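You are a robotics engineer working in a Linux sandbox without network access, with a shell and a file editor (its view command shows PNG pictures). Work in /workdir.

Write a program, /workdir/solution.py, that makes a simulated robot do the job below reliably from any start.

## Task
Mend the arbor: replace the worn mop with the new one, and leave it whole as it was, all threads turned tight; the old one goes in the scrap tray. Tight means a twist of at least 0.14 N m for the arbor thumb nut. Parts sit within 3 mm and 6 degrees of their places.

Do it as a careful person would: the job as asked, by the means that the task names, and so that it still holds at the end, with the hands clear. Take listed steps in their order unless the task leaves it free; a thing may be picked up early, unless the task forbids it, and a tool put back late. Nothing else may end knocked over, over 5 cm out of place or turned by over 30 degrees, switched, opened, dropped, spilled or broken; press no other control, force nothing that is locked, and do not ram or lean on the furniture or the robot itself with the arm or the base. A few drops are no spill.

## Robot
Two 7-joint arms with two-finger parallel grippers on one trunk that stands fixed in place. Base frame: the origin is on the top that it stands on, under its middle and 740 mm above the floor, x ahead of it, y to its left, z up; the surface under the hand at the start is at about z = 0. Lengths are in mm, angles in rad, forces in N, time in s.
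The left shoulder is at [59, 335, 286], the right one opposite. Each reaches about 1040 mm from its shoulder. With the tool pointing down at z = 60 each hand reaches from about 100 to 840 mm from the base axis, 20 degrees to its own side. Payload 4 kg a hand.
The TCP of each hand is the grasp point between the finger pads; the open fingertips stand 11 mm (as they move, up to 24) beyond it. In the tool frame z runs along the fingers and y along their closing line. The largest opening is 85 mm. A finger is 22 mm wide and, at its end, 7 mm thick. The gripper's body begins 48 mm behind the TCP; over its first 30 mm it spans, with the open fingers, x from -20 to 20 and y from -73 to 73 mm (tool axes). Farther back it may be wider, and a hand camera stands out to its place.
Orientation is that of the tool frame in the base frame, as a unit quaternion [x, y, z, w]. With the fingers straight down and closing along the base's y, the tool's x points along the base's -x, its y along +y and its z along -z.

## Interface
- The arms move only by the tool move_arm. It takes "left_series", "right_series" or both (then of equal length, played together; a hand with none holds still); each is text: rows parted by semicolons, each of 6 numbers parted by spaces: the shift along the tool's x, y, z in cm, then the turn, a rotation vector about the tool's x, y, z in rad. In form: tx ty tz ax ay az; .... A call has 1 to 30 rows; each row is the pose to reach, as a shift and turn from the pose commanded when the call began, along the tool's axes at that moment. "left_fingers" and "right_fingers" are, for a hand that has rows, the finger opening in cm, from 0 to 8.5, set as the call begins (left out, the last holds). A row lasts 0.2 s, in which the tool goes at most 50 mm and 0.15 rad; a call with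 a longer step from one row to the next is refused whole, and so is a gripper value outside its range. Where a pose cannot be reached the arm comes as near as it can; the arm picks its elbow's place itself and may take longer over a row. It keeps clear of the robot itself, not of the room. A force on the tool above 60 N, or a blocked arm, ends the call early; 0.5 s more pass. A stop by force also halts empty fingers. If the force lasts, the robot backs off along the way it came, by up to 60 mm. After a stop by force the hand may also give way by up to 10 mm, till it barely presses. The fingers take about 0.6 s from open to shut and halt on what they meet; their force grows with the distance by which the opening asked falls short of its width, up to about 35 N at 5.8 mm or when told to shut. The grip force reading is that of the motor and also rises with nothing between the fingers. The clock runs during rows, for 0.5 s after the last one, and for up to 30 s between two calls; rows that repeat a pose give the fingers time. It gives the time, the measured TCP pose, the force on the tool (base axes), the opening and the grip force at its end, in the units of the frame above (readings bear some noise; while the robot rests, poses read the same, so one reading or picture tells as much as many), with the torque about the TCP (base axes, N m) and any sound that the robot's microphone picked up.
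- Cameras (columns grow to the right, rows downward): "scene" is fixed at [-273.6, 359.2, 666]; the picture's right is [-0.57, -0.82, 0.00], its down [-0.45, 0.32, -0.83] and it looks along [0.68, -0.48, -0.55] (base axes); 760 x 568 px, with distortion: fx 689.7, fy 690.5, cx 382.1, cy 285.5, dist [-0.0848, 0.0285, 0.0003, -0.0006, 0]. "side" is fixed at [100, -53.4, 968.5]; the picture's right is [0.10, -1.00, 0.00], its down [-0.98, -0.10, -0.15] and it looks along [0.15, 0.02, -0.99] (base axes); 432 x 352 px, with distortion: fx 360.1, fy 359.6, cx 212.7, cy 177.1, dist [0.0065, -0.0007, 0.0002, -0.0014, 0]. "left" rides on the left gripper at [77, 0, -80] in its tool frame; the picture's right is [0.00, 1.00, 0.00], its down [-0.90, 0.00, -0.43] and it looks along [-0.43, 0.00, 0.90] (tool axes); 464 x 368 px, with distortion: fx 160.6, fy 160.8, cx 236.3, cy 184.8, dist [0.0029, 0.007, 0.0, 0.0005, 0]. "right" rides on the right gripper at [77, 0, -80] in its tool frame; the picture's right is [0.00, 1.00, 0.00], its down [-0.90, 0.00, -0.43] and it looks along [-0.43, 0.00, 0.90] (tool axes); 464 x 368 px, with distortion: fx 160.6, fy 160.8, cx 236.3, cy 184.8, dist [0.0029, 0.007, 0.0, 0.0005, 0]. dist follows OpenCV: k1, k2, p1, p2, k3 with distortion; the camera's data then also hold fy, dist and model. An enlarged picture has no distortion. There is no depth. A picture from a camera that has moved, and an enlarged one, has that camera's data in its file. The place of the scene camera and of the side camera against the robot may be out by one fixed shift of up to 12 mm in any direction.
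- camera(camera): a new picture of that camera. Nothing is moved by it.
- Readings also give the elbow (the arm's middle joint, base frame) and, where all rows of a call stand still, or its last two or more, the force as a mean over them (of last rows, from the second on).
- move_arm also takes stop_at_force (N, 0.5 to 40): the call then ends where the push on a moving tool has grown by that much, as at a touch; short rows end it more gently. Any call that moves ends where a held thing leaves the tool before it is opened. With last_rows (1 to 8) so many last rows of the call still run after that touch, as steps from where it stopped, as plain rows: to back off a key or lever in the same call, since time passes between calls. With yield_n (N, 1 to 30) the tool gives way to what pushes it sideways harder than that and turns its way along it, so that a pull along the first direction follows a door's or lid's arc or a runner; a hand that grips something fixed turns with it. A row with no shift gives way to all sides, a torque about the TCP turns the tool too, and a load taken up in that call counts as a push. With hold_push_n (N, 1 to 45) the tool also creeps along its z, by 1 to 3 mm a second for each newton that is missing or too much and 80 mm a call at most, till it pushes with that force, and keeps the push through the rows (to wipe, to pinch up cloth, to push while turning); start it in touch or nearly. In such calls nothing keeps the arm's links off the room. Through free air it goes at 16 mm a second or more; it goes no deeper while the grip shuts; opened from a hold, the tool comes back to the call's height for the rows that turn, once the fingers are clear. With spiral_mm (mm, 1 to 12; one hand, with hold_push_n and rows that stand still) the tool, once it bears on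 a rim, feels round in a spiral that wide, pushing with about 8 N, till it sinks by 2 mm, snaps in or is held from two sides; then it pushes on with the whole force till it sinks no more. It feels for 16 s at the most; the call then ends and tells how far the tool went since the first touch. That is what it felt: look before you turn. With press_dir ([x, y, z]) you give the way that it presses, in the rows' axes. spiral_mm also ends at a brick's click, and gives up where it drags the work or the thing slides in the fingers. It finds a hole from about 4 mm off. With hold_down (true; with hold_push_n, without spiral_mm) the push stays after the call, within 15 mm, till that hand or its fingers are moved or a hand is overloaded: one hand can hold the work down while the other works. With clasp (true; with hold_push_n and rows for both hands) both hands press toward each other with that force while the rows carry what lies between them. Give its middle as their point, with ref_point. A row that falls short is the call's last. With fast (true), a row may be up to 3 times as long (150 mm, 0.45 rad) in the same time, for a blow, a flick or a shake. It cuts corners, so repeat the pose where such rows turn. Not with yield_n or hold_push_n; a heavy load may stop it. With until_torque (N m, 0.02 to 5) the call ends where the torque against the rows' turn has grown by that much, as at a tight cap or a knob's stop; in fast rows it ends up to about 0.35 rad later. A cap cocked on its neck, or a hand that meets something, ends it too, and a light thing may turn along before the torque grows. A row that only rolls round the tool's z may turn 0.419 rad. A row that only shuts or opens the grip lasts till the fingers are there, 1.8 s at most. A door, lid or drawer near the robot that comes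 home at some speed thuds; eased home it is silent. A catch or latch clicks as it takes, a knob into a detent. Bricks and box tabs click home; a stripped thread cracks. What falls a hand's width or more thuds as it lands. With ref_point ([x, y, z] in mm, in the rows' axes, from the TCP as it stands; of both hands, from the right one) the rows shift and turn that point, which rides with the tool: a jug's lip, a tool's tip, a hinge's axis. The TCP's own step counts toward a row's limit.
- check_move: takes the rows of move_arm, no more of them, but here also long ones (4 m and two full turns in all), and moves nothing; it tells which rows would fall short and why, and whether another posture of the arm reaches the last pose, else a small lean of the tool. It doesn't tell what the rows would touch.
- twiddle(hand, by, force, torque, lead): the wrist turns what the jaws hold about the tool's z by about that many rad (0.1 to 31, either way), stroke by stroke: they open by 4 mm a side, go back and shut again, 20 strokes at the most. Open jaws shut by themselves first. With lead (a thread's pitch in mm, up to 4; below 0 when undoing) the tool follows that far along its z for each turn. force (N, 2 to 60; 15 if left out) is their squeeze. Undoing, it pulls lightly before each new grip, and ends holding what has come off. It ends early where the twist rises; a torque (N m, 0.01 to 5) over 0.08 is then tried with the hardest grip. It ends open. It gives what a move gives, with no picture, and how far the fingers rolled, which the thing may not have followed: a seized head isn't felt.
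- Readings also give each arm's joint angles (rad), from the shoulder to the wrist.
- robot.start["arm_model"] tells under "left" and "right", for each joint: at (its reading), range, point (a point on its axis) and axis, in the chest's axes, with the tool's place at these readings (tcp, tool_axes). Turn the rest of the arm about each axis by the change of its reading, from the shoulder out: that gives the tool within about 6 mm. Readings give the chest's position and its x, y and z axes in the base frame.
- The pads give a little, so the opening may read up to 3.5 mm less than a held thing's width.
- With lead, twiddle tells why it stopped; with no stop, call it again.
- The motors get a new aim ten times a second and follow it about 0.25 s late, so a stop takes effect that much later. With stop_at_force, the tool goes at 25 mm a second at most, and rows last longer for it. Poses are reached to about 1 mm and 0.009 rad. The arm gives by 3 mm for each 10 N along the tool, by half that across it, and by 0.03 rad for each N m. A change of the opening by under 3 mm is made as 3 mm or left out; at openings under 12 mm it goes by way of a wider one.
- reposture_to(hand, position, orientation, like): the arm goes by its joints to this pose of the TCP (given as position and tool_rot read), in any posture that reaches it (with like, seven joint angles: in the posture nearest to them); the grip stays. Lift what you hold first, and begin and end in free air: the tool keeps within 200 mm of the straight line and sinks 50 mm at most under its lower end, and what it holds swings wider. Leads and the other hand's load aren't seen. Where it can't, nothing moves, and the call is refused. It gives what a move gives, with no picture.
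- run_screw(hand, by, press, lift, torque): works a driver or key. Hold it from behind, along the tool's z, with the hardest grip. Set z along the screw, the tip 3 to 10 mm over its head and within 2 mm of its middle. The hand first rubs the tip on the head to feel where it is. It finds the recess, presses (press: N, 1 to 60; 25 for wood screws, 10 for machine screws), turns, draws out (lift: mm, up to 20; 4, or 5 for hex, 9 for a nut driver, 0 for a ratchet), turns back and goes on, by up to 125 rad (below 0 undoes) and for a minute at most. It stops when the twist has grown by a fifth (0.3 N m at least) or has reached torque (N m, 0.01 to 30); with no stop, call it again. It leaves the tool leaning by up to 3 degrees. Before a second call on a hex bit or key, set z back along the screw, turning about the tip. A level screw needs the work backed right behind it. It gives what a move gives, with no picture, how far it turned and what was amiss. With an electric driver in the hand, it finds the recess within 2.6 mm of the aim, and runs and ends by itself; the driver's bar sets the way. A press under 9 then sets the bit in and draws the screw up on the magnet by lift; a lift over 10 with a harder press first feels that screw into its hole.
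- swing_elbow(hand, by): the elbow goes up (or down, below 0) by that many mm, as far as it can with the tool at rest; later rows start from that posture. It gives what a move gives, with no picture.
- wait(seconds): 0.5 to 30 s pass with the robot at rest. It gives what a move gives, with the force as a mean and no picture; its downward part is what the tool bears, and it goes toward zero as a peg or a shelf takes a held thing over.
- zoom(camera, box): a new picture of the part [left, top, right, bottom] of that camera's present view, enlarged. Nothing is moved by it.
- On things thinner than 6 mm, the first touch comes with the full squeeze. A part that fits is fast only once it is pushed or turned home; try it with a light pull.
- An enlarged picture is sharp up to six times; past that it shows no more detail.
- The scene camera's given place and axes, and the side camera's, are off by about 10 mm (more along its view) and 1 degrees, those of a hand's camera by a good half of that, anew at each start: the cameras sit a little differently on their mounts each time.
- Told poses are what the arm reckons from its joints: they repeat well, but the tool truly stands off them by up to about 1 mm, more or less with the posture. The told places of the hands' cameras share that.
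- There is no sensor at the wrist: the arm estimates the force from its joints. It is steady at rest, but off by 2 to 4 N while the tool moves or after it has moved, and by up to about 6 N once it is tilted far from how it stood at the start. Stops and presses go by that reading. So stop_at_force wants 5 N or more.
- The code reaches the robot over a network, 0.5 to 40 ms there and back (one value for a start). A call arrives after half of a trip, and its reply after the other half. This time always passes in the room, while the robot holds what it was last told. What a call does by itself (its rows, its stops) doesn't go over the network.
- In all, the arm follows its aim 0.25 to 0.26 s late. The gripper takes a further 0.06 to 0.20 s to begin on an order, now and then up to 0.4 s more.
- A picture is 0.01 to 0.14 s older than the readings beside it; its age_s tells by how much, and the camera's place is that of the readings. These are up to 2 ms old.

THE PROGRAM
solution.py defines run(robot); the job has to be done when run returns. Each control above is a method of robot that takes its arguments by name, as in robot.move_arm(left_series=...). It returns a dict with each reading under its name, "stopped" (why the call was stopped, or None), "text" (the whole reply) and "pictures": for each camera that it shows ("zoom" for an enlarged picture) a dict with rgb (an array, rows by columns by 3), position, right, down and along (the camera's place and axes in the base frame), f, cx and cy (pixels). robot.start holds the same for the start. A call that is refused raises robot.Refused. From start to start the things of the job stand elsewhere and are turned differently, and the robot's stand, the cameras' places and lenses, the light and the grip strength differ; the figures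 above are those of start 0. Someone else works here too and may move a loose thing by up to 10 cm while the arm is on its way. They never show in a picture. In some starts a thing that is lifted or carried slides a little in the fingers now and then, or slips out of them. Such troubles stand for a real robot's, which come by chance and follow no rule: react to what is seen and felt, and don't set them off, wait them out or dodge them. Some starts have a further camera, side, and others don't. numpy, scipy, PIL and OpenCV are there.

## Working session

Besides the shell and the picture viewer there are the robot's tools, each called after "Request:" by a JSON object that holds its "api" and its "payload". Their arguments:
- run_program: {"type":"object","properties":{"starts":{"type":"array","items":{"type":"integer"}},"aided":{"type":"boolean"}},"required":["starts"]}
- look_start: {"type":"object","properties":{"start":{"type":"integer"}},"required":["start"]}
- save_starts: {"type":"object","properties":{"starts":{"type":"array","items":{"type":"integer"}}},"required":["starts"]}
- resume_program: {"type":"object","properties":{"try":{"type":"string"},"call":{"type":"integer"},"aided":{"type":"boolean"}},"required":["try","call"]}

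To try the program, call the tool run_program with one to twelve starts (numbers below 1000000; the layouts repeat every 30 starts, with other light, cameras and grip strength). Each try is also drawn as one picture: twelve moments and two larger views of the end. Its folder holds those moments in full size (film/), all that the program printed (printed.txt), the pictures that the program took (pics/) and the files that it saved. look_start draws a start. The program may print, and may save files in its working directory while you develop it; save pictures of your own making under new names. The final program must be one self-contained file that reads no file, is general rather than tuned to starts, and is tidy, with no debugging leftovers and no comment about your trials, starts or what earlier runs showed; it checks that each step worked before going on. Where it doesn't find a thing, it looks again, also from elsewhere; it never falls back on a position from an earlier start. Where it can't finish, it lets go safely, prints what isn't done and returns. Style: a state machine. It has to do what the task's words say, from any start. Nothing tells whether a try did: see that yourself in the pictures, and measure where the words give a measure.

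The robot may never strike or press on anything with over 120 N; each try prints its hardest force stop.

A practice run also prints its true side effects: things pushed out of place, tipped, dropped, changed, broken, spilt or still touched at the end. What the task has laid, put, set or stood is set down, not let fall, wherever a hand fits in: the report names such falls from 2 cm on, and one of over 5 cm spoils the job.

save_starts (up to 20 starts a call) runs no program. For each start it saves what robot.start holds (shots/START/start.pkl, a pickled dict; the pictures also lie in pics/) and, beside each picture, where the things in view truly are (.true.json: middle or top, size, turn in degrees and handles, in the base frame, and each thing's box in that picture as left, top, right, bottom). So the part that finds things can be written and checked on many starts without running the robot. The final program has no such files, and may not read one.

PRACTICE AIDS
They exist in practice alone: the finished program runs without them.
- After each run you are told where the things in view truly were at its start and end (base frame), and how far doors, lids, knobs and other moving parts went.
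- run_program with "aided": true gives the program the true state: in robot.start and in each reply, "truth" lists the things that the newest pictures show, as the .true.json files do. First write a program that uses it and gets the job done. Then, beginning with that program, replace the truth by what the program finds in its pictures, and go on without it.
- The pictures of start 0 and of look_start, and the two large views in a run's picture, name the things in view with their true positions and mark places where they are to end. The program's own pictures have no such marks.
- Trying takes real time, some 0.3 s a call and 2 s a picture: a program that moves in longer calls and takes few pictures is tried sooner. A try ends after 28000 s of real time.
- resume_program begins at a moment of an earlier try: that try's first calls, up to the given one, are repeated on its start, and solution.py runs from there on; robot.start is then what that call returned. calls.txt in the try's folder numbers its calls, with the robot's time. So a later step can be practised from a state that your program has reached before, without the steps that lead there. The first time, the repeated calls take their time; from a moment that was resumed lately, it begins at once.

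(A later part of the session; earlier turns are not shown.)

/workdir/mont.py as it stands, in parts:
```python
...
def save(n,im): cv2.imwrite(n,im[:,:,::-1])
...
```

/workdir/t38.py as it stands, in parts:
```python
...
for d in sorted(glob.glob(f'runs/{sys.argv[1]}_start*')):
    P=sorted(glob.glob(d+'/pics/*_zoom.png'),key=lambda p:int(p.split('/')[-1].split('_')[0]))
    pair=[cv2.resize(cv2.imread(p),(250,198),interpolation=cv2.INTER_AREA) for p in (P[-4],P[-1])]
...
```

Request:
{"api": "run_program", "payload": {"starts": [436,437,438,439,440,441,442,443,444,445,446,447], "aided": false}}

```text
start 436: the program ran to its end; ended at 564 s after 394 calls; force stops 0; side effects: none; picture: runs/051_start436/film.png
truly, at the start (base frame, mm): polishing arbor middle [214.0, 66.0, 70.0], turned -116.0 degrees; felt wheel middle [214.0, 66.0, 72.0], turned -116.0 degrees; new mop middle [255.0, 242.0, 17.0], turned 89.0 degrees; arbor flange middle [214.0, 66.0, 108.0], turned -116.0 degrees; arbor collar middle [214.0, 66.0, 120.0], turned -116.0 degrees; arbor thumb nut middle [214.0, 66.0, 136.0], turned -116.0 degrees; worn mop middle [214.0, 66.0, 97.0], turned -116.0 degrees; scrap top [260.0, -100.0, 4.0], turned -90.0 degrees; arbor leaflet middle [560.0, 79.0, 133.0], turned -91.0 degrees; mop peg board middle [240.0, 310.0, 10.0], turned -90.0 degrees; scrap tray middle [260.0, -100.0, 14.0], turned -90.0 degrees; duster middle [268.0, 599.0, 23.0], its own corners [[304.0, 623.0, 1.0], [247.0, 682.0, 1.0], [290.0, 688.0, 28.0], [219.0, 519.0, 1.0]], 18% lying open; copper wire spool middle [625.0, 675.0, 24.0], turned 90.0 degrees
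truly, at the end (base frame, mm): polishing arbor middle [214.0, 66.0, 70.0], turned -116.0 degrees; felt wheel middle [214.0, 66.0, 72.0], turned -116.0 degrees; new mop middle [214.0, 66.0, 97.0], turned 132.0 degrees; arbor flange middle [55.0, 271.0, 15.0], turned 129.0 degrees; arbor collar middle [342.0, 90.0, 8.0], turned 158.0 degrees; arbor thumb nut middle [324.0, 25.0, 7.0], turned -125.0 degrees; worn mop middle [260.0, -99.0, 11.0], turned -165.0 degrees; scrap top [260.0, -100.0, 4.0], turned -90.0 degrees; duster middle [268.0, 599.0, 23.0], its own corners [[304.0, 623.0, 1.0], [247.0, 682.0, 1.0], [290.0, 688.0, 28.0], [219.0, 519.0, 1.0]], 18% lying open; scrap tray middle [260.0, -100.0, 14.0], turned -90.0 degrees; arbor leaflet middle [560.0, 79.0, 133.0], turned -91.0 degrees; mop peg board middle [240.0, 310.0, 10.0], turned -90.0 degrees
flange: it slipped out
flange: not in sight
flange: not in sight
flange: not in sight
flange: not in sight
flange: not in sight
flange: not in sight
flange: not in sight
Not done: the flange is not on the arbor; the collar is not on the arbor; the thumb nut is not on the arbor; the thumb nut has not been turned tight.

start 437: the program ran to its end; ended at 634 s after 349 calls; force stops 0; side effects: none; picture: runs/051_start437/film.png
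truly, at the start (base frame, mm): polishing arbor middle [192.0, 78.0, 70.0], turned -123.0 degrees; felt wheel middle [192.0, 78.0, 72.0], turned -123.0 degrees; new mop middle [298.0, 331.0, 17.0], turned -114.0 degrees; arbor flange middle [192.0, 78.0, 108.0], turned -123.0 degrees; arbor collar middle [192.0, 78.0, 120.0], turned -123.0 degrees; arbor thumb nut middle [192.0, 78.0, 136.0], turned -123.0 degrees; worn mop middle [192.0, 78.0, 97.0], turned -123.0 degrees; scrap top [315.0, -89.0, 4.0], turned -96.0 degrees; duster middle [318.0, 600.0, 23.0], its own corners [[354.0, 623.0, 1.0], [297.0, 682.0, 1.0], [340.0, 688.0, 28.0], [269.0, 519.0, 1.0]], 18% lying open; arbor leaflet middle [591.0, 77.0, 133.0], turned -84.0 degrees; scrap tray middle [315.0, -89.0, 14.0], turned -96.0 degrees; copper wire spool middle [675.0, 675.0, 24.0], turned 90.0 degrees; mop peg board middle [290.0, 328.0, 10.0], turned -111.0 degrees; brass wire spool middle [660.0, 760.0, 24.0], turned 90.0 degrees
truly, at the end (base frame, mm): polishing arbor middle [192.0, 78.0, 70.0], turned -123.0 degrees; felt wheel middle [192.0, 79.0, 72.0], turned -123.0 degrees; new mop middle [192.0, 79.0, 97.0], turned -66.0 degrees; arbor flange middle [192.0, 79.0, 108.0], turned -121.0 degrees; arbor collar middle [192.0, 79.0, 120.0], turned -121.0 degrees; arbor thumb nut middle [192.0, 78.0, 136.0], turned -10.0 degrees; worn mop middle [315.0, -88.0, 11.0], turned -169.0 degrees; scrap top [315.0, -89.0, 4.0], turned -96.0 degrees; duster middle [318.0, 600.0, 23.0], its own corners [[354.0, 623.0, 1.0], [297.0, 682.0, 1.0], [340.0, 688.0, 28.0], [269.0, 519.0, 1.0]], 18% lying open; scrap tray middle [315.0, -89.0, 14.0], turned -96.0 degrees; arbor leaflet middle [591.0, 77.0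, 133.0], turned -84.0 degrees; mop peg board middle [290.0, 328.0, 10.0], turned -111.0 degrees
The arbor is mended and the worn mop lies in the scrap tray.

start 438: the program ran to its end; ended at 607 s after 349 calls; force stops 0; side effects: none; picture: runs/051_start438/film.png
truly, at the start (base frame, mm): polishing arbor middle [374.0, 40.0, 70.0], turned -96.0 degrees; felt wheel middle [374.0, 40.0, 72.0], turned -96.0 degrees; new mop middle [306.0, 219.0, 17.0], turned 35.0 degrees; arbor flange middle [374.0, 40.0, 108.0], turned -96.0 degrees; arbor collar middle [374.0, 40.0, 120.0], turned -96.0 degrees; arbor thumb nut middle [374.0, 40.0, 136.0], turned -96.0 degrees; worn mop middle [374.0, 40.0, 97.0], turned -96.0 degrees; scrap top [315.0, -172.0, 4.0], turned -108.0 degrees; scrap tray middle [315.0, -172.0, 14.0], turned -108.0 degrees; arbor leaflet middle [589.0, 46.0, 133.0], turned -82.0 degrees; mop peg board middle [290.0, 260.0, 10.0], turned -90.0 degrees
truly, at the end (base frame, mm): polishing arbor middle [374.0, 40.0, 70.0], turned -96.0 degrees; felt wheel middle [374.0, 40.0, 72.0], turned -96.0 degrees; new mop middle [373.0, 41.0, 97.0], turned 60.0 degrees; arbor flange middle [373.0, 40.0, 108.0], turned -96.0 degrees; arbor collar middle [374.0, 41.0, 120.0], turned -131.0 degrees; arbor thumb nut middle [374.0, 40.0, 136.0], turned 10.0 degrees; worn mop middle [317.0, -172.0, 11.0], turned -125.0 degrees; scrap top [315.0, -172.0, 4.0], turned -108.0 degrees; duster middle [318.0, 549.0, 23.0], its own corners [[354.0, 573.0, 1.0], [297.0, 632.0, 1.0], [340.0, 638.0, 28.0], [269.0, 469.0, 1.0]], 18% lying open; arbor leaflet middle [589.0, 46.0, 133.0], turned -82.0 degrees; scrap tray middle [315.0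, -172.0, 14.0], turned -108.0 degrees; mop peg board middle [290.0, 260.0, 10.0], turned -90.0 degrees
collar: it slipped out
The arbor is mended and the worn mop lies in the scrap tray.

start 439: the program ran to its end; ended at 599 s after 333 calls; force stops 0; side effects: none; picture: runs/051_start439/film.png
truly, at the start (base frame, mm): polishing arbor middle [299.0, 29.0, 70.0], turned -78.0 degrees; felt wheel middle [299.0, 29.0, 72.0], turned -78.0 degrees; new mop middle [420.0, 169.0, 7.0], turned -21.0 degrees; arbor flange middle [299.0, 29.0, 108.0], turned -78.0 degrees; arbor collar middle [299.0, 29.0, 120.0], turned -78.0 degrees; arbor thumb nut middle [299.0, 29.0, 136.0], turned -78.0 degrees; worn mop middle [299.0, 29.0, 97.0], turned -78.0 degrees; scrap top [319.0, -156.0, 4.0], turned -67.0 degrees; scrap tray middle [319.0, -156.0, 14.0], turned -67.0 degrees; arbor leaflet middle [592.0, 33.0, 133.0], turned -86.0 degrees; mop peg board middle [232.0, 287.0, 10.0], turned -100.0 degrees
truly, at the end (base frame, mm): polishing arbor middle [299.0, 29.0, 70.0], turned -78.0 degrees; felt wheel middle [299.0, 29.0, 72.0], turned -78.0 degrees; new mop middle [299.0, 29.0, 97.0], turned 11.0 degrees; arbor flange middle [299.0, 29.0, 108.0], turned -76.0 degrees; arbor collar middle [299.0, 29.0, 120.0], turned -79.0 degrees; arbor thumb nut middle [299.0, 29.0, 136.0], turned 37.0 degrees; worn mop middle [320.0, -157.0, 11.0], turned -108.0 degrees; scrap top [319.0, -156.0, 4.0], turned -67.0 degrees; duster middle [318.0, 550.0, 23.0], its own corners [[354.0, 573.0, 1.0], [297.0, 632.0, 1.0], [340.0, 638.0, 28.0], [269.0, 469.0, 1.0]], 18% lying open; scrap tray middle [319.0, -156.0, 14.0], turned -67.0 degrees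; arbor leaflet middle [592.0, 33.0, 133.0], turned -86.0 degrees; mop peg board middle [232.0, 287.0, 10.0], turned -100.0 degrees
The arbor is mended and the worn mop lies in the scrap tray.

start 440: the program ran to its end; ended at 713 s after 416 calls; force stops 0; side effects: none; picture: runs/051_start440/film.png
truly, at the start (base frame, mm): polishing arbor middle [242.0, 0.0, 70.0], turned -104.0 degrees; felt wheel middle [242.0, 0.0, 72.0], turned -104.0 degrees; new mop middle [367.0, 204.0, 15.0], turned -116.0 degrees; arbor flange middle [242.0, 0.0, 108.0], turned -104.0 degrees; arbor collar middle [242.0, 0.0, 120.0], turned -104.0 degrees; arbor thumb nut middle [242.0, 0.0, 136.0], turned -104.0 degrees; worn mop middle [242.0, 0.0, 97.0], turned -104.0 degrees; scrap top [315.0, -184.0, 4.0], turned -95.0 degrees; scrap tray middle [315.0, -184.0, 14.0], turned -95.0 degrees; arbor leaflet middle [568.0, 20.0, 133.0], turned -76.0 degrees; mop peg board middle [287.0, 306.0, 10.0], turned -92.0 degrees; stamping block middle [650.0, -470.0, 15.0], turned -82.0 degrees
truly, at the end (base frame, mm): polishing arbor middle [242.0, -1.0, 70.0], turned -104.0 degrees; felt wheel middle [242.0, -1.0, 72.0], turned -103.0 degrees; new mop middle [242.0, -2.0, 97.0], turned -76.0 degrees; arbor flange middle [242.0, -1.0, 108.0], turned -100.0 degrees; arbor collar middle [242.0, -1.0, 120.0], turned -63.0 degrees; arbor thumb nut middle [242.0, -1.0, 136.0], turned 160.0 degrees; worn mop middle [316.0, -184.0, 11.0], turned -136.0 degrees; scrap top [315.0, -184.0, 4.0], turned -95.0 degrees; duster middle [318.0, 549.0, 23.0], its own corners [[354.0, 573.0, 1.0], [297.0, 632.0, 1.0], [340.0, 638.0, 28.0], [269.0, 469.0, 1.0]],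 18% lying open; arbor leaflet middle [568.0, 20.0, 133.0], turned -76.0 degrees; scrap tray middle [315.0, -184.0, 14.0], turned -95.0 degrees; mop peg board middle [287.0, 306.0, 10.0], turned -92.0 degrees
thumb nut: it slipped out
flange: it slipped out
worn mop: it slipped out onto the spindle
new mop: it leaned when it was gripped
collar: it slipped out
The arbor is mended and the worn mop lies in the scrap tray.

start 441: the program ran to its end; ended at 631 s after 358 calls; force stops 0; side effects: none; picture: runs/051_start441/film.png
truly, at the start (base frame, mm): polishing arbor middle [346.0, 73.0, 70.0], turned -143.0 degrees; felt wheel middle [346.0, 73.0, 72.0], turned -143.0 degrees; new mop middle [416.0, 265.0, 7.0], turned -173.0 degrees; arbor flange middle [346.0, 73.0, 108.0], turned -143.0 degrees; arbor collar middle [346.0, 73.0, 120.0], turned -143.0 degrees; arbor thumb nut middle [346.0, 73.0, 136.0], turned -143.0 degrees; worn mop middle [346.0, 73.0, 97.0], turned -143.0 degrees; scrap top [312.0, -137.0, 4.0], turned -101.0 degrees; mop peg board middle [279.0, 339.0, 10.0], turned -93.0 degrees; scrap tray middle [312.0, -137.0, 14.0], turned -101.0 degrees; arbor leaflet middle [623.0, 75.0, 133.0], turned -90.0 degrees; duster middle [318.0, 600.0, 23.0], its own corners [[354.0, 623.0, 1.0], [297.0, 682.0, 1.0], [340.0, 688.0, 28.0], [269.0, 519.0, 1.0]], 18% lying open
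truly, at the end (base frame, mm): polishing arbor middle [346.0, 73.0, 70.0], turned -143.0 degrees; felt wheel middle [347.0, 73.0, 72.0], turned -143.0 degrees; new mop middle [346.0, 73.0, 97.0], turned -143.0 degrees; arbor flange middle [347.0, 72.0, 108.0], turned -143.0 degrees; arbor collar middle [346.0, 72.0, 120.0], turned -128.0 degrees; arbor thumb nut middle [346.0, 73.0, 136.0], turned -27.0 degrees; worn mop middle [313.0, -137.0, 11.0], turned -165.0 degrees; scrap top [312.0, -137.0, 4.0], turned -101.0 degrees; duster middle [318.0, 600.0, 23.0], its own corners [[354.0, 623.0, 1.0], [297.0, 682.0, 1.0], [340.0, 688.0, 28.0], [269.0, 519.0, 1.0]], 18% lying open; scrap tray middle [312.0, -137.0, 14.0], turned -101.0 degrees; arbor leaflet middle [623.0, 75.0, 133.0], turned -90.0 degrees; mop peg board middle [279.0, 339.0, 10.0], turned -93.0 degrees
collar: not where it was
The arbor is mended and the worn mop lies in the scrap tray.

start 442: the program ran to its end; ended at 648 s after 381 calls; force stops 0; side effects: none; picture: runs/051_start442/film.png
truly, at the start (base frame, mm): polishing arbor middle [246.0, 17.0, 70.0], turned -107.0 degrees; felt wheel middle [246.0, 17.0, 72.0], turned -107.0 degrees; new mop middle [393.0, 242.0, 7.0], turned -179.0 degrees; arbor flange middle [246.0, 17.0, 108.0], turned -107.0 degrees; arbor collar middle [246.0, 17.0, 120.0], turned -107.0 degrees; arbor thumb nut middle [246.0, 17.0, 136.0], turned -107.0 degrees; worn mop middle [246.0, 17.0, 97.0], turned -107.0 degrees; scrap top [318.0, -151.0, 4.0], turned -109.0 degrees; arbor leaflet middle [615.0, -1.0, 133.0], turned -88.0 degrees; mop peg board middle [268.0, 264.0, 10.0], turned -70.0 degrees; scrap tray middle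 [318.0, -151.0, 14.0], turned -109.0 degrees
truly, at the end (base frame, mm): polishing arbor middle [246.0, 17.0, 70.0], turned -107.0 degrees; felt wheel middle [246.0, 17.0, 72.0], turned -107.0 degrees; new mop middle [246.0, 17.0, 97.0], turned -142.0 degrees; arbor flange middle [246.0, 17.0, 108.0], turned -106.0 degrees; arbor collar middle [246.0, 17.0, 120.0], turned -107.0 degrees; arbor thumb nut middle [246.0, 17.0, 136.0], turned 3.0 degrees; worn mop middle [319.0, -151.0, 11.0], turned -144.0 degrees; scrap top [318.0, -151.0, 4.0], turned -109.0 degrees; duster middle [318.0, 550.0, 23.0], its own corners [[354.0, 573.0, 1.0], [297.0, 632.0, 1.0], [340.0, 638.0, 28.0], [269.0, 469.0, 1.0]], 18% lying open; scrap tray middle [318.0, -151.0, 14.0], turned -109.0 degrees; arbor leaflet middle [615.0, -1.0, 133.0], turned -88.0 degrees; mop peg board middle [268.0, 264.0, 10.0], turned -70.0 degrees
The arbor is mended and the worn mop lies in the scrap tray.

start 443: the program ran to its end; ended at 803 s after 463 calls; force stops 0; side effects: none; picture: runs/051_start443/film.png
truly, at the start (base frame, mm): polishing arbor middle [263.0, 10.0, 70.0], turned -110.0 degrees; felt wheel middle [263.0, 10.0, 72.0], turned -110.0 degrees; new mop middle [410.0, 220.0, 7.0], turned 54.0 degrees; arbor flange middle [263.0, 10.0, 108.0], turned -110.0 degrees; arbor collar middle [263.0, 10.0, 120.0], turned -110.0 degrees; arbor thumb nut middle [263.0, 10.0, 136.0], turned -110.0 degrees; worn mop middle [263.0, 10.0, 97.0], turned -110.0 degrees; scrap top [313.0, -178.0, 4.0], turned -71.0 degrees; mop peg board middle [235.0, 292.0, 10.0], turned -80.0 degrees; scrap tray middle [313.0, -178.0, 14.0], turned -71.0 degrees; arbor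 leaflet middle [605.0, 38.0, 133.0], turned -87.0 degrees; duster middle [318.0, 550.0, 23.0], its own corners [[354.0, 573.0, 1.0], [297.0, 632.0, 1.0], [340.0, 638.0, 28.0], [269.0, 469.0, 1.0]], 18% lying open
truly, at the end (base frame, mm): polishing arbor middle [263.0, 10.0, 70.0], turned -110.0 degrees; felt wheel middle [263.0, 10.0, 72.0], turned -110.0 degrees; new mop middle [263.0, 10.0, 97.0], turned 72.0 degrees; arbor flange middle [263.0, 10.0, 108.0], turned 150.0 degrees; arbor collar middle [263.0, 10.0, 120.0], turned -122.0 degrees; arbor thumb nut middle [263.0, 10.0, 136.0], turned 3.0 degrees; worn mop middle [314.0, -177.0, 11.0], turned -137.0 degrees; scrap top [312.0, -178.0, 4.0], turned -71.0 degrees; duster middle [318.0, 550.0, 23.0], its own corners [[354.0, 573.0, 1.0], [297.0, 632.0, 1.0], [340.0, 638.0, 28.0], [269.0, 469.0, 1.0]], 18% lying open; scrap tray middle [312.0, -178.0, 14.0], turned -71.0 degrees; arbor leaflet middle [605.0, 38.0, 133.0], turned -87.0 degrees; mop peg board middle [235.0, 292.0, 10.0], turned -80.0 degrees
new mop: it slipped out
flange: not where it was
flange: it slipped out
flange: laid down to stand it upright
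flange: it slipped out
The arbor is mended and the worn mop lies in the scrap tray.

start 444: the program ran to its end; ended at 619 s after 344 calls; force stops 0; side effects: none; picture: runs/051_start444/film.png
truly, at the start (base frame, mm): polishing arbor middle [171.0, 115.0, 70.0], turned -63.0 degrees; felt wheel middle [171.0, 115.0, 72.0], turned -63.0 degrees; new mop middle [247.0, 331.0, 17.0], turned 117.0 degrees; arbor flange middle [171.0, 115.0, 108.0], turned -63.0 degrees; arbor collar middle [171.0, 115.0, 120.0], turned -63.0 degrees; arbor thumb nut middle [171.0, 115.0, 136.0], turned -63.0 degrees; worn mop middle [171.0, 115.0, 97.0], turned -63.0 degrees; scrap top [262.0, -76.0, 4.0], turned -89.0 degrees; arbor leaflet middle [570.0, 69.0, 133.0], turned -89.0 degrees; scrap tray middle [262.0, -76.0, 14.0], turned -89.0 degrees; duster middle [268.0, 650.0, 23.0], its own corners [[304.0, 673.0, 1.0], [247.0, 732.0, 1.0], [290.0, 738.0, 28.0], [219.0, 569.0, 1.0]], 18% lying open; mop peg board middle [240.0, 360.0, 10.0], turned -90.0 degrees; copper wire spool middle [625.0, 725.0, 24.0], turned 90.0 degrees
truly, at the end (base frame, mm): polishing arbor middle [171.0, 115.0, 70.0], turned -63.0 degrees; felt wheel middle [171.0, 115.0, 72.0], turned -63.0 degrees; new mop middle [171.0, 115.0, 97.0], turned 168.0 degrees; arbor flange middle [171.0, 115.0, 108.0], turned -64.0 degrees; arbor collar middle [171.0, 115.0, 120.0], turned -63.0 degrees; arbor thumb nut middle [171.0, 115.0, 136.0], turned 47.0 degrees; worn mop middle [262.0, -76.0, 11.0], turned -114.0 degrees; scrap top [262.0, -76.0, 4.0], turned -89.0 degrees; duster middle [268.0, 650.0, 23.0], its own corners [[304.0, 673.0, 1.0], [247.0, 732.0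, 1.0], [290.0, 738.0, 28.0], [219.0, 569.0, 1.0]], 18% lying open; scrap tray middle [262.0, -76.0, 14.0], turned -89.0 degrees; arbor leaflet middle [570.0, 69.0, 133.0], turned -89.0 degrees; mop peg board middle [240.0, 360.0, 10.0], turned -90.0 degrees
The arbor is mended and the worn mop lies in the scrap tray.

start 445: the program ran to its end; ended at 642 s after 364 calls; force stops 0; side effects: none; picture: runs/051_start445/film.png
truly, at the start (base frame, mm): polishing arbor middle [240.0, -4.0, 70.0], turned -87.0 degrees; felt wheel middle [240.0, -4.0, 72.0], turned -87.0 degrees; new mop middle [372.0, 199.0, 14.0], turned -178.0 degrees; arbor flange middle [240.0, -4.0, 108.0], turned -87.0 degrees; arbor collar middle [240.0, -4.0, 120.0], turned -87.0 degrees; arbor thumb nut middle [240.0, -4.0, 136.0], turned -87.0 degrees; worn mop middle [240.0, -4.0, 97.0], turned -87.0 degrees; scrap top [310.0, -150.0, 4.0], turned -90.0 degrees; arbor leaflet middle [600.0, 110.0, 133.0], turned -90.0 degrees; scrap tray middle [310.0, -150.0, 14.0], turned -90.0 degrees; mop peg board middle [283.0, 283.0, 10.0], turned -90.0 degrees
truly, at the end (base frame, mm): polishing arbor middle [240.0, -4.0, 70.0], turned -87.0 degrees; felt wheel middle [240.0, -4.0, 72.0], turned -87.0 degrees; new mop middle [240.0, -4.0, 97.0], turned -123.0 degrees; arbor flange middle [240.0, -4.0, 108.0], turned -87.0 degrees; arbor collar middle [240.0, -3.0, 120.0], turned -86.0 degrees; arbor thumb nut middle [240.0, -4.0, 136.0], turned 22.0 degrees; worn mop middle [310.0, -151.0, 11.0], turned -124.0 degrees; scrap top [310.0, -150.0, 4.0], turned -90.0 degrees; duster middle [318.0, 550.0, 23.0], its own corners [[354.0, 573.0, 1.0], [297.0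, 632.0, 1.0], [340.0, 638.0, 28.0], [269.0, 469.0, 1.0]], 18% lying open; scrap tray middle [310.0, -150.0, 14.0], turned -90.0 degrees; arbor leaflet middle [600.0, 110.0, 133.0], turned -90.0 degrees; mop peg board middle [283.0, 283.0, 10.0], turned -90.0 degrees
new mop: it leaned when it was gripped
new mop: it slipped out
The arbor is mended and the worn mop lies in the scrap tray.

start 446: the program ran to its end; ended at 687 s after 384 calls; force stops 0; side effects: none; picture: runs/051_start446/film.png
truly, at the start (base frame, mm): polishing arbor middle [330.0, -33.0, 70.0], turned -105.0 degrees; felt wheel middle [330.0, -33.0, 72.0], turned -105.0 degrees; new mop middle [331.0, 187.0, 14.0], turned 89.0 degrees; arbor flange middle [330.0, -33.0, 108.0], turned -105.0 degrees; arbor collar middle [330.0, -33.0, 120.0], turned -105.0 degrees; arbor thumb nut middle [330.0, -33.0, 136.0], turned -105.0 degrees; worn mop middle [330.0, -33.0, 97.0], turned -105.0 degrees; scrap top [260.0, -197.0, 4.0], turned -98.0 degrees; arbor leaflet middle [574.0, 11.0, 133.0], turned -90.0 degrees; scrap tray middle [260.0, -197.0, 14.0], turned -98.0 degrees; mop peg board middle [240.0, 210.0, 10.0], turned -90.0 degrees
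truly, at the end (base frame, mm): polishing arbor middle [330.0, -33.0, 70.0], turned -105.0 degrees; felt wheel middle [330.0, -33.0, 72.0], turned -105.0 degrees; new mop middle [330.0, -33.0, 97.0], turned 125.0 degrees; arbor flange middle [330.0, -33.0, 108.0], turned -109.0 degrees; arbor collar middle [330.0, -33.0, 120.0], turned -54.0 degrees; arbor thumb nut middle [330.0, -33.0, 136.0], turned 9.0 degrees; worn mop middle [261.0, -197.0, 11.0], turned -133.0 degrees; scrap top [260.0, -197.0, 4.0], turned -98.0 degrees; duster middle [268.0, 500.0, 23.0], its own corners [[304.0, 523.0, 1.0], [247.0, 582.0, 1.0], [290.0, 588.0, 28.0], [219.0, 419.0, 1.0]], 18% lying open; arbor leaflet middle [574.0, 11.0, 133.0], turned -90.0 degrees; mop peg board middle [240.0, 210.0, 10.0], turned -90.0 degrees; scrap tray middle [260.0, -197.0, 14.0], turned -98.0 degrees
new mop: it leaned when it was gripped
collar: the fingers did not get round it
collar: not where it was
The arbor is mended and the worn mop lies in the scrap tray.

start 447: the program ran to its end; ended at 3463 s after 1947 calls; force stops 0; side effects: none; picture: runs/051_start447/film.png
truly, at the start (base frame, mm): polishing arbor middle [269.0, -83.0, 70.0], turned -49.0 degrees; felt wheel middle [269.0, -83.0, 72.0], turned -49.0 degrees; new mop middle [347.0, 141.0, 17.0], turned 42.0 degrees; arbor flange middle [269.0, -83.0, 108.0], turned -49.0 degrees; arbor collar middle [269.0, -83.0, 120.0], turned -49.0 degrees; arbor thumb nut middle [269.0, -83.0, 136.0], turned -49.0 degrees; worn mop middle [269.0, -83.0, 97.0], turned -49.0 degrees; scrap top [313.0, -259.0, 4.0], turned -88.0 degrees; arbor leaflet middle [600.0, -69.0, 133.0], turned -90.0 degrees; mop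 peg board middle [271.0, 181.0, 10.0], turned -88.0 degrees; scrap tray middle [313.0, -259.0, 14.0], turned -88.0 degrees
truly, at the end (base frame, mm): polishing arbor middle [269.0, -83.0, 70.0], turned -49.0 degrees; felt wheel middle [269.0, -83.0, 72.0], turned -49.0 degrees; new mop middle [270.0, -84.0, 97.0], turned 72.0 degrees; arbor flange middle [270.0, -83.0, 108.0], turned -49.0 degrees; arbor collar middle [387.0, -182.0, 9.0], turned -131.0 degrees; arbor thumb nut middle [365.0, 0.0, 7.0], turned 29.0 degrees; worn mop middle [315.0, -259.0, 11.0], turned -82.0 degrees; scrap top [313.0, -259.0, 4.0], turned -88.0 degrees; mop peg board middle [271.0, 181.0, 10.0], turned -88.0 degrees; duster middle [318.0, 449.0, 22.0], its own corners [[354.0, 473.0, 1.0], [297.0, 532.0, 1.0], [339.0, 539.0, 29.0], [269.0, 369.0, 1.0]], 19% lying open; arbor leaflet middle [600.0, -69.0, 133.0], turned -90.0 degrees; scrap tray middle [313.0, -259.0, 14.0], turned -88.0 degrees
collar: it slipped out
collar: the fingers did not get round it
collar: the fingers did not get round it
collar: the fingers did not get round it
collar: not where it was
collar: the fingers did not get round it
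collar: not where it was
collar: not in sight
collar: not in sight
collar: the fingers did not get round it
collar: not where it was
collar: not in sight
collar: not in sight
collar: not in sight
collar: not in sight
collar: not in sight
Not done: the collar is not on the arbor; the thumb nut is not on the arbor; the thumb nut has not been turned tight.
```

View /workdir/runs/051_start447/film.png

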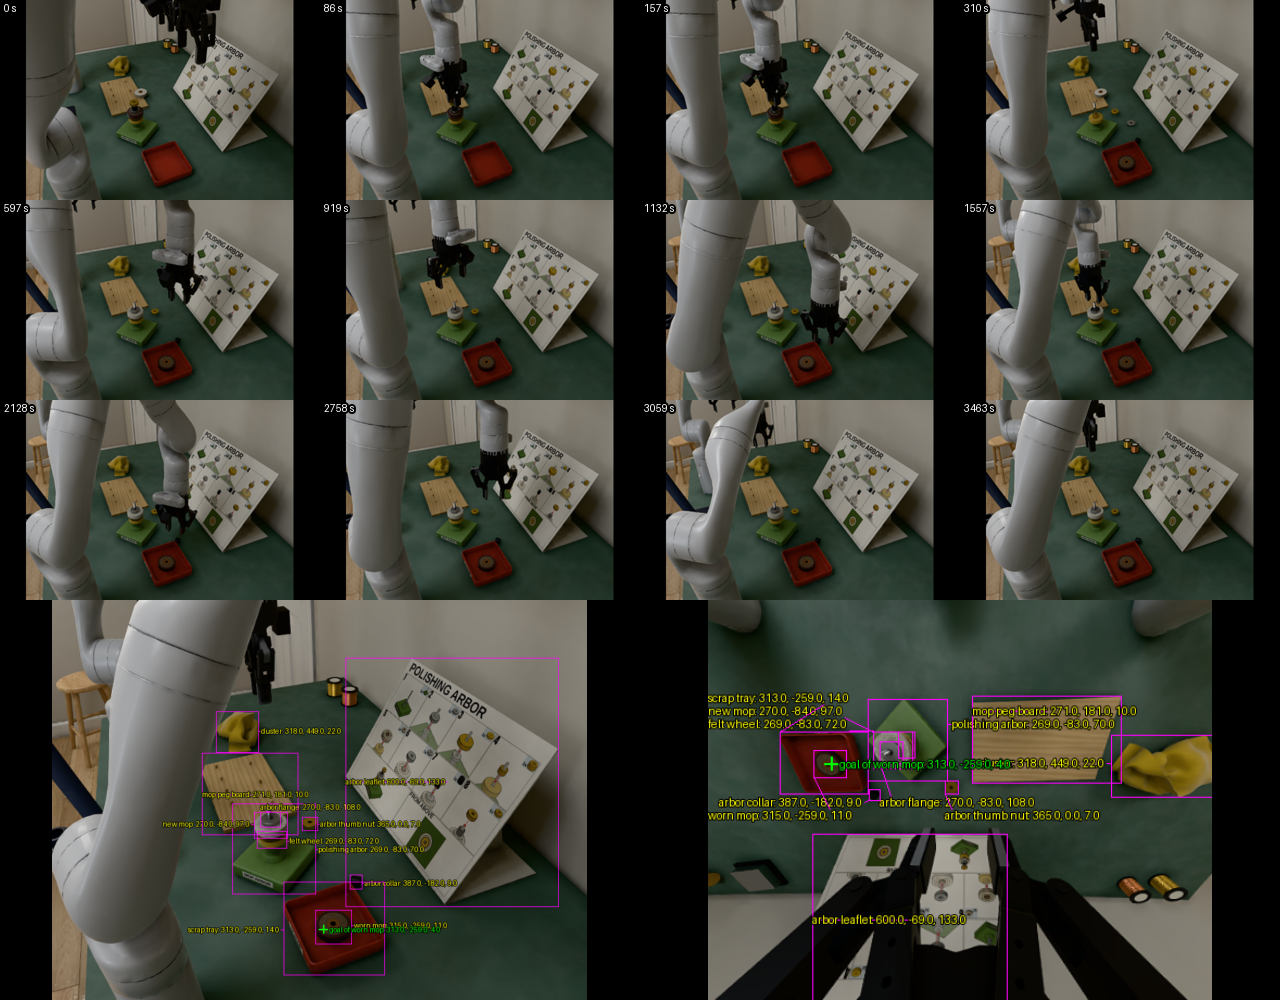

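View /workdir/runs/051_start436/film.png

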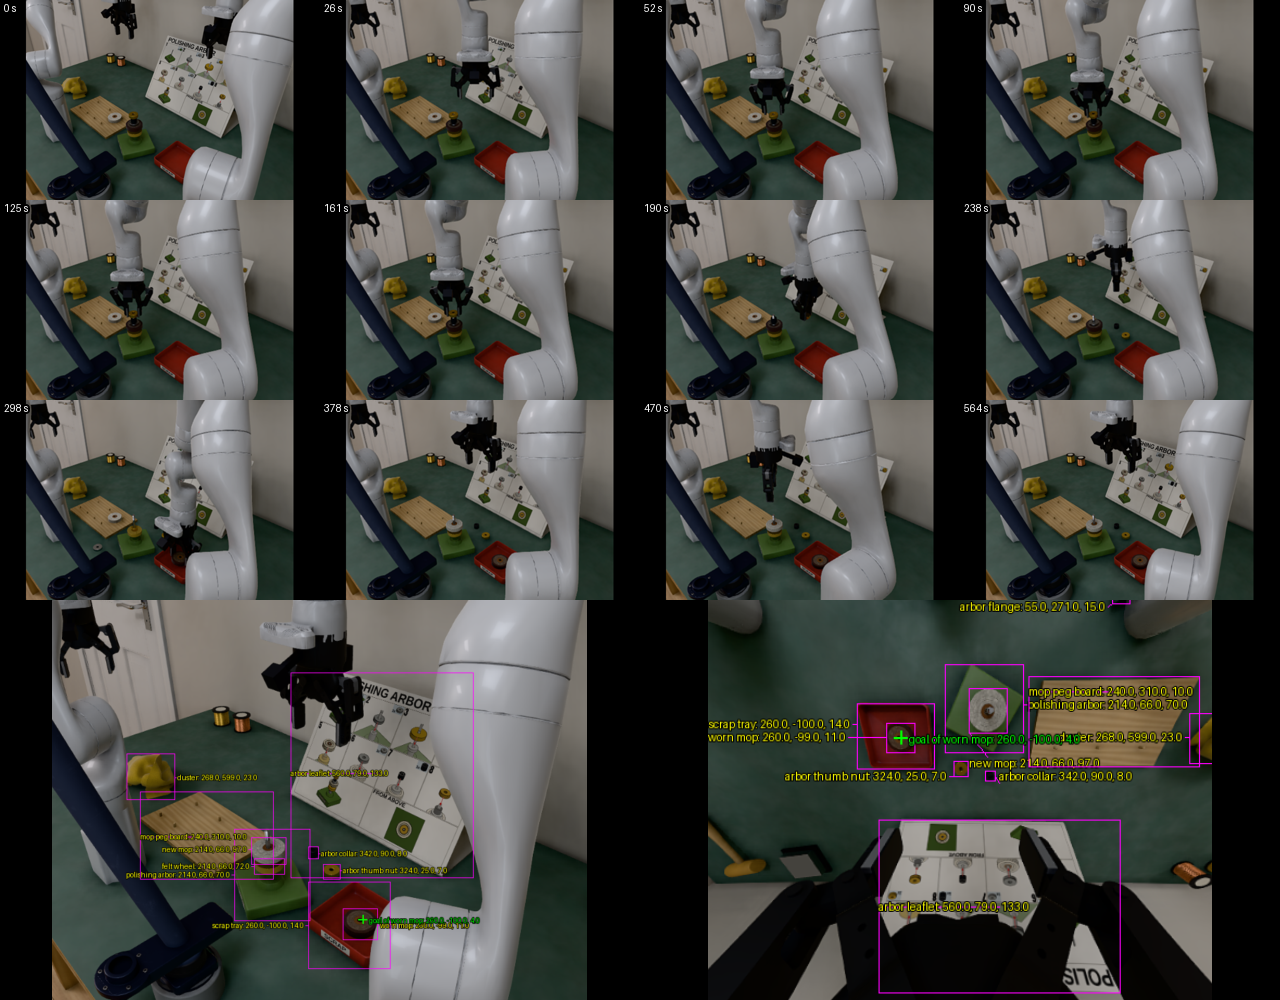

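```bash
cd /workdir && cmp solution.py final_v4.py && echo "solution is v4"; ls runs/051_start447/pics/*zoom.png | wc -l; ls runs/051_start447/pics/*zoom.png | sed 's/.*\///; s/_zoom.png//' | sort -n | head -130 | tr '\n' ' '
```

```text
solution is v4
586
009 011 012 015 018 021 024 028 031 035 039 043 044 047 126 131 147 150 151 152 153 158 162 179 183 194 195 204 209 210 211 215 217 228 229 230 240 245 256 257 258 268 273 282 295 304 307 313 314 315 316 320 323 335 342 344 350 351 352 353 358 364 366 372 373 374 375 378 379 380 381 382 386 393 395 399 400 401 402 406 408 415 416 417 418 419 420 423 424 425 426 427 428 433 435 441 442 443 444 448 454 456 459 465 470 475 481 483 488 494 500 501 502 506 512 517 524 528 529 530 531 532 537 539 541 548 553 558 563 565 
```

```bash
cd /workdir && python - <<'E'
from PIL import Image, ImageDraw
ns=[323,335,342,350,353,358,364,366,375,386,393,395,406,408,433,435]
W,H=320,254
im=Image.new('RGB',(W*4,H*4))
for i,n in enumerate(ns):
    p=Image.open(f'runs/051_start447/pics/{n:03d}_zoom.png').convert('RGB').resize((W,H))
    ImageDraw.Draw(p).text((5,5),str(n),fill='yellow'); im.paste(p,(i%4*W,i//4*H))
im.save('pics/m447.png')
E
grep -n "def grip_for" -A32 solution.py; grep -n "^def gripping_pose" -A28 solution.py; grep -n "^def reach_normal" -A14 solution.py; grep -n "^COLLAR" -A2 solution.py
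```

```text
891:    def grip_for(self, fit, liked):
892-        return self.easiest(fit.top, lambda yaw: gripping_pose(self.part, fit, yaw, self.arbor), fit.axis, liked)
893-
894-    def lay_for(self, spot):
895-        return self.easiest(spot, lambda yaw: laying_pose(self.part, self.hold, spot, yaw, self.arbor))
896-
897-    def grips_part(self):
898-        return -4.5 < self.arm.gap - 2 * self.part.radius < 1.0
899-
900-    # ------------------------------------------------------------ looking
901-
902-    def map_from(self, place, yaw=0.0):
903-        self.travel(place, min(yaw, yaw_range(place)[1]), opening=None if self.holding else 85)
904-        return TableMap([self.arm.zoom(tile) for tile in TableMap.TILES])
905-
906-    def sight(self, part, middle, least, anyhow=True, ground=None):
907-        """The part as seen close to `middle`, or None; with the picture."""
908-        view = self.arm.look(middle, part.radius + 16)
909-        fit = fit_part(view, part, middle, least, anyhow, ground)
910-        return fit, view
911-
912-    def sight_loose(self, middle):
913-        """The loose part in work, put exactly on its level if it rests on one, or None."""
914-        part = self.part
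915-        fit, view = self.sight(part, middle, GOOD_FIT, ground=max(0.0, middle[2] - part.radius))
916-        if fit is None:
917-            return None
918-        middle = middle_of(part, fit)
919-        seen = middle[2] - SEEN_HIGH
920-        known = min(np.array(LEVELS) + resting_height(part, fit.axis), key=lambda z: abs(z - seen))
921-        on_level = abs(known - seen) < (6 if abs(fit.axis[2]) < 0.1 else 2.5)
922-        fit = fit._replace(top=fit.top - middle + view.shifted(middle, known if on_level else seen))
923-        if part.radius > 20:
720:def gripping_pose(part, fit, yaw, arbor):
721-    """Along its axis where it leans, from above where it stands or lies, aslant where it is upside down."""
722-    middle, over, tilt = middle_of(part, fit), part.grip - part.height / 2, lean(fit.axis)
723-    if 0 < tilt < 36:
724-        return Pose(middle + over * fit.axis, yaw, fit.axis)
725-    normal = leaned(yaw, UNDERHAND) if tilt > 150 else reach_normal(middle, arbor)
726-    if 36 <= tilt <= 150:
727-        return Pose(middle + 19 * normal, yaw, normal)
728-    return Pose(middle + 13 * normal + (over - 13 + 7.5 * np.linalg.norm(normal[:2])) * UP, yaw, normal)
729-
730-
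731-def laying_pose(part, hold, spot, yaw, arbor):
732-    """In which a part, held as `hold` tells in the tool frame, touches down as nearly upright as can be."""
733-    angle = -np.clip(skew_of(part, hold.axis), -UNDERHAND, OVERHAND)
734-    normal = leaned(yaw, angle) if abs(angle) > 0.07 else reach_normal(spot, arbor)
735-    axes = tool_axes(yaw, normal)
736-    return Pose(spot + resting_height(part, axes @ hold.axis) * UP - axes @ middle_of(part, hold), yaw, normal)
737-
738-
739-def crowding(balls, place, axes, things, margin):
740-    """For each thing (x, y, radius, height), by how much balls that ride on the tool come closer than `margin`."""
741-    things, middles = np.array(things), place + balls[:, :3] @ axes.T
742-    clear = np.maximum(distance(middles[:, None], things) - things[:, 2], middles[:, 2:] - things[:, 3])
743-    return np.maximum(0, margin - (clear - balls[:, 3:]).min(0))
744-
745-
746-def strain(place, axes, things):
747-    """How ill a pose suits the arm: 0 where the hand clears all things and the wrist is at ease."""
748-    wrist = place - WRIST_LENGTH * axes[:, 2]
692:def reach_normal(point, arbor):
693-    """The tool's lean at a point on the table: none, but beside the spindle, or very near or far for the arm."""
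694-    beside, away = distance(point, arbor), distance(point, SHOULDER)
695-    if 10 < beside < 52:
696-        sine, side = min(0.5, (58 - beside) / 65), point[:2] - arbor
697-    else:
698-        sine = np.clip((np.clip(away, WRIST_NEAR, REACH_LOW) - away) / WRIST_LENGTH, -0.55, 0.45)
699-        side = point[:2] - SHOULDER
700-    return at(unit(side) * sine, math.sqrt(1 - sine ** 2))
701-
702-
703-def aloft(place, normal):
704-    """The place at travelling height over another, drawn in if the arm would not reach it."""
705-    too_far = max(0.0, distance(place + WRIST_LENGTH * normal, SHOULDER) - REACH_HIGH)
706-    return at(place[:2] - too_far * unit(place[:2] - SHOULDER), max(place[2], TRAVEL))
34:COLLAR = Part("collar", 10, 16, 112, 28, 38, False,
35-              (("ring", 10, 0.6), ("near", 9.4, 0), ("ring", 4.9, 0), ("far", 4.4, 0.6), ("near", 10, 15.3)),
36-              wall(10, 0.6, 15.3)[:1])
```

View /workdir/pics/m447.png

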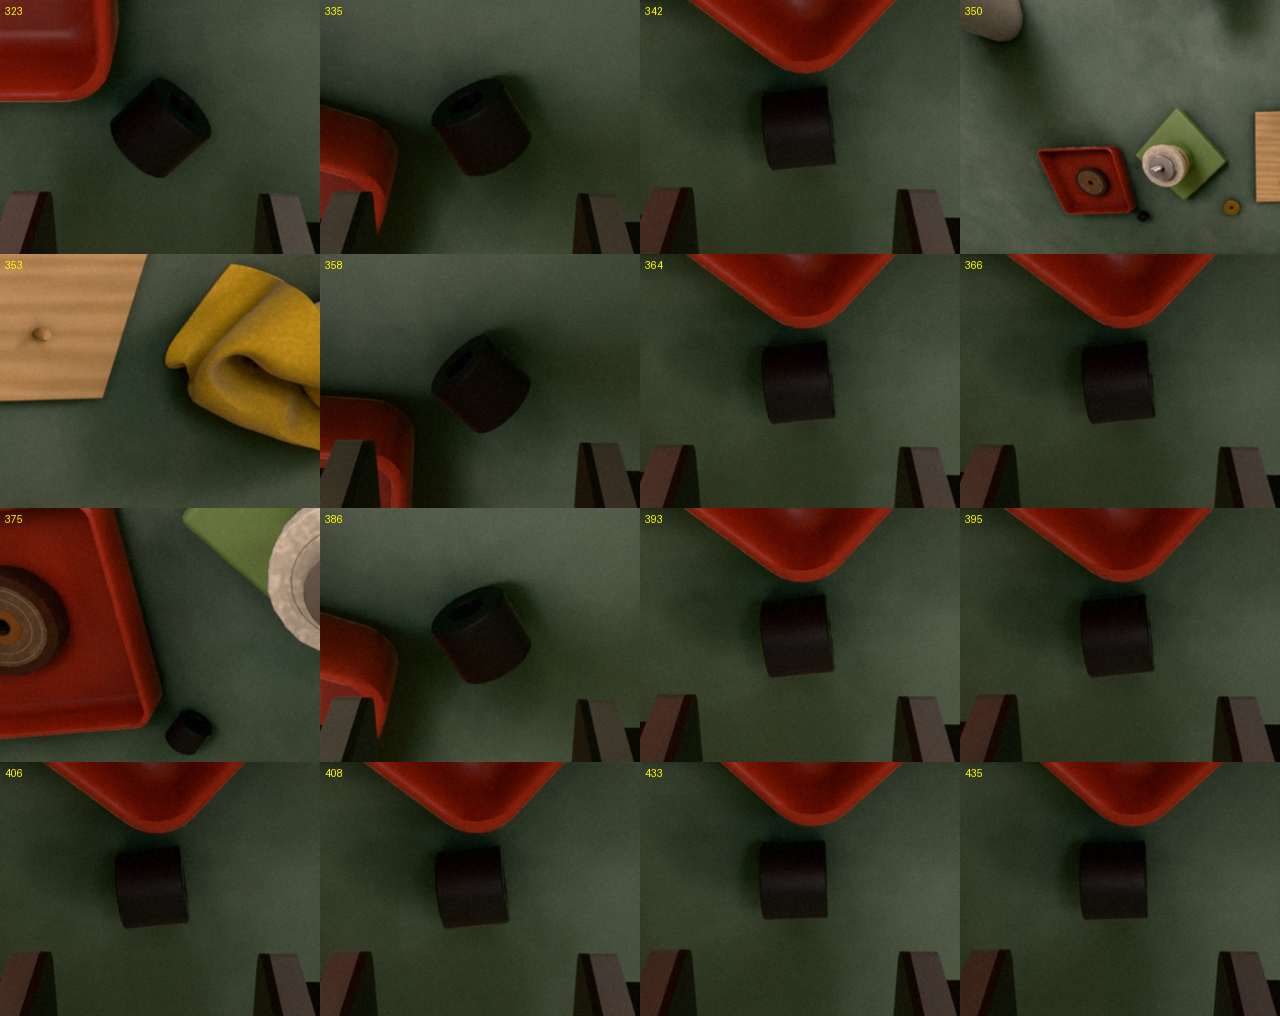

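```bash
cd /workdir && cmp solution.py final_v4.py && echo same && wc -l solution.py && ls && ls -d */ | head -50
```

```text
same
1406 solution.py
build.py
chk.py
dbg.py
ds.py
e1.py
e2.py
e3.py
e4.py
ed.py
explib.py
final_v1.py
final_v2.py
final_v3.py
final_v4.py
gather.py
hook_drop.py
hook_flip.py
hook_near.py
hook_tight.py
hook_tray.py
mont.py
mounts.pkl
off.py
pics
rs.py
runs
shots
showlog.py
sl.py
solution.py
src
src_before_fingers
start0
summ.py
t1.py
t10.py
t11.py
t12.py
t13.py
t14.py
t15.py
t16.py
t17.py
t18.py
t19.py
t2.py
t20.py
t21.py
t22.py
t23.py
t24.py
t25.py
t26.py
t27.py
t28.py
t29.py
t3.py
t30.py
t31.py
t32.py
t33.py
t34.py
t35.py
t36.py
t37.py
t38.py
t4.py
t5.py
t6.py
t7.py
t8.py
t9.py
tr.py
x1.py
x2.py
x3.py
pics/
runs/
shots/
src/
src_before_fingers/
start0/
```

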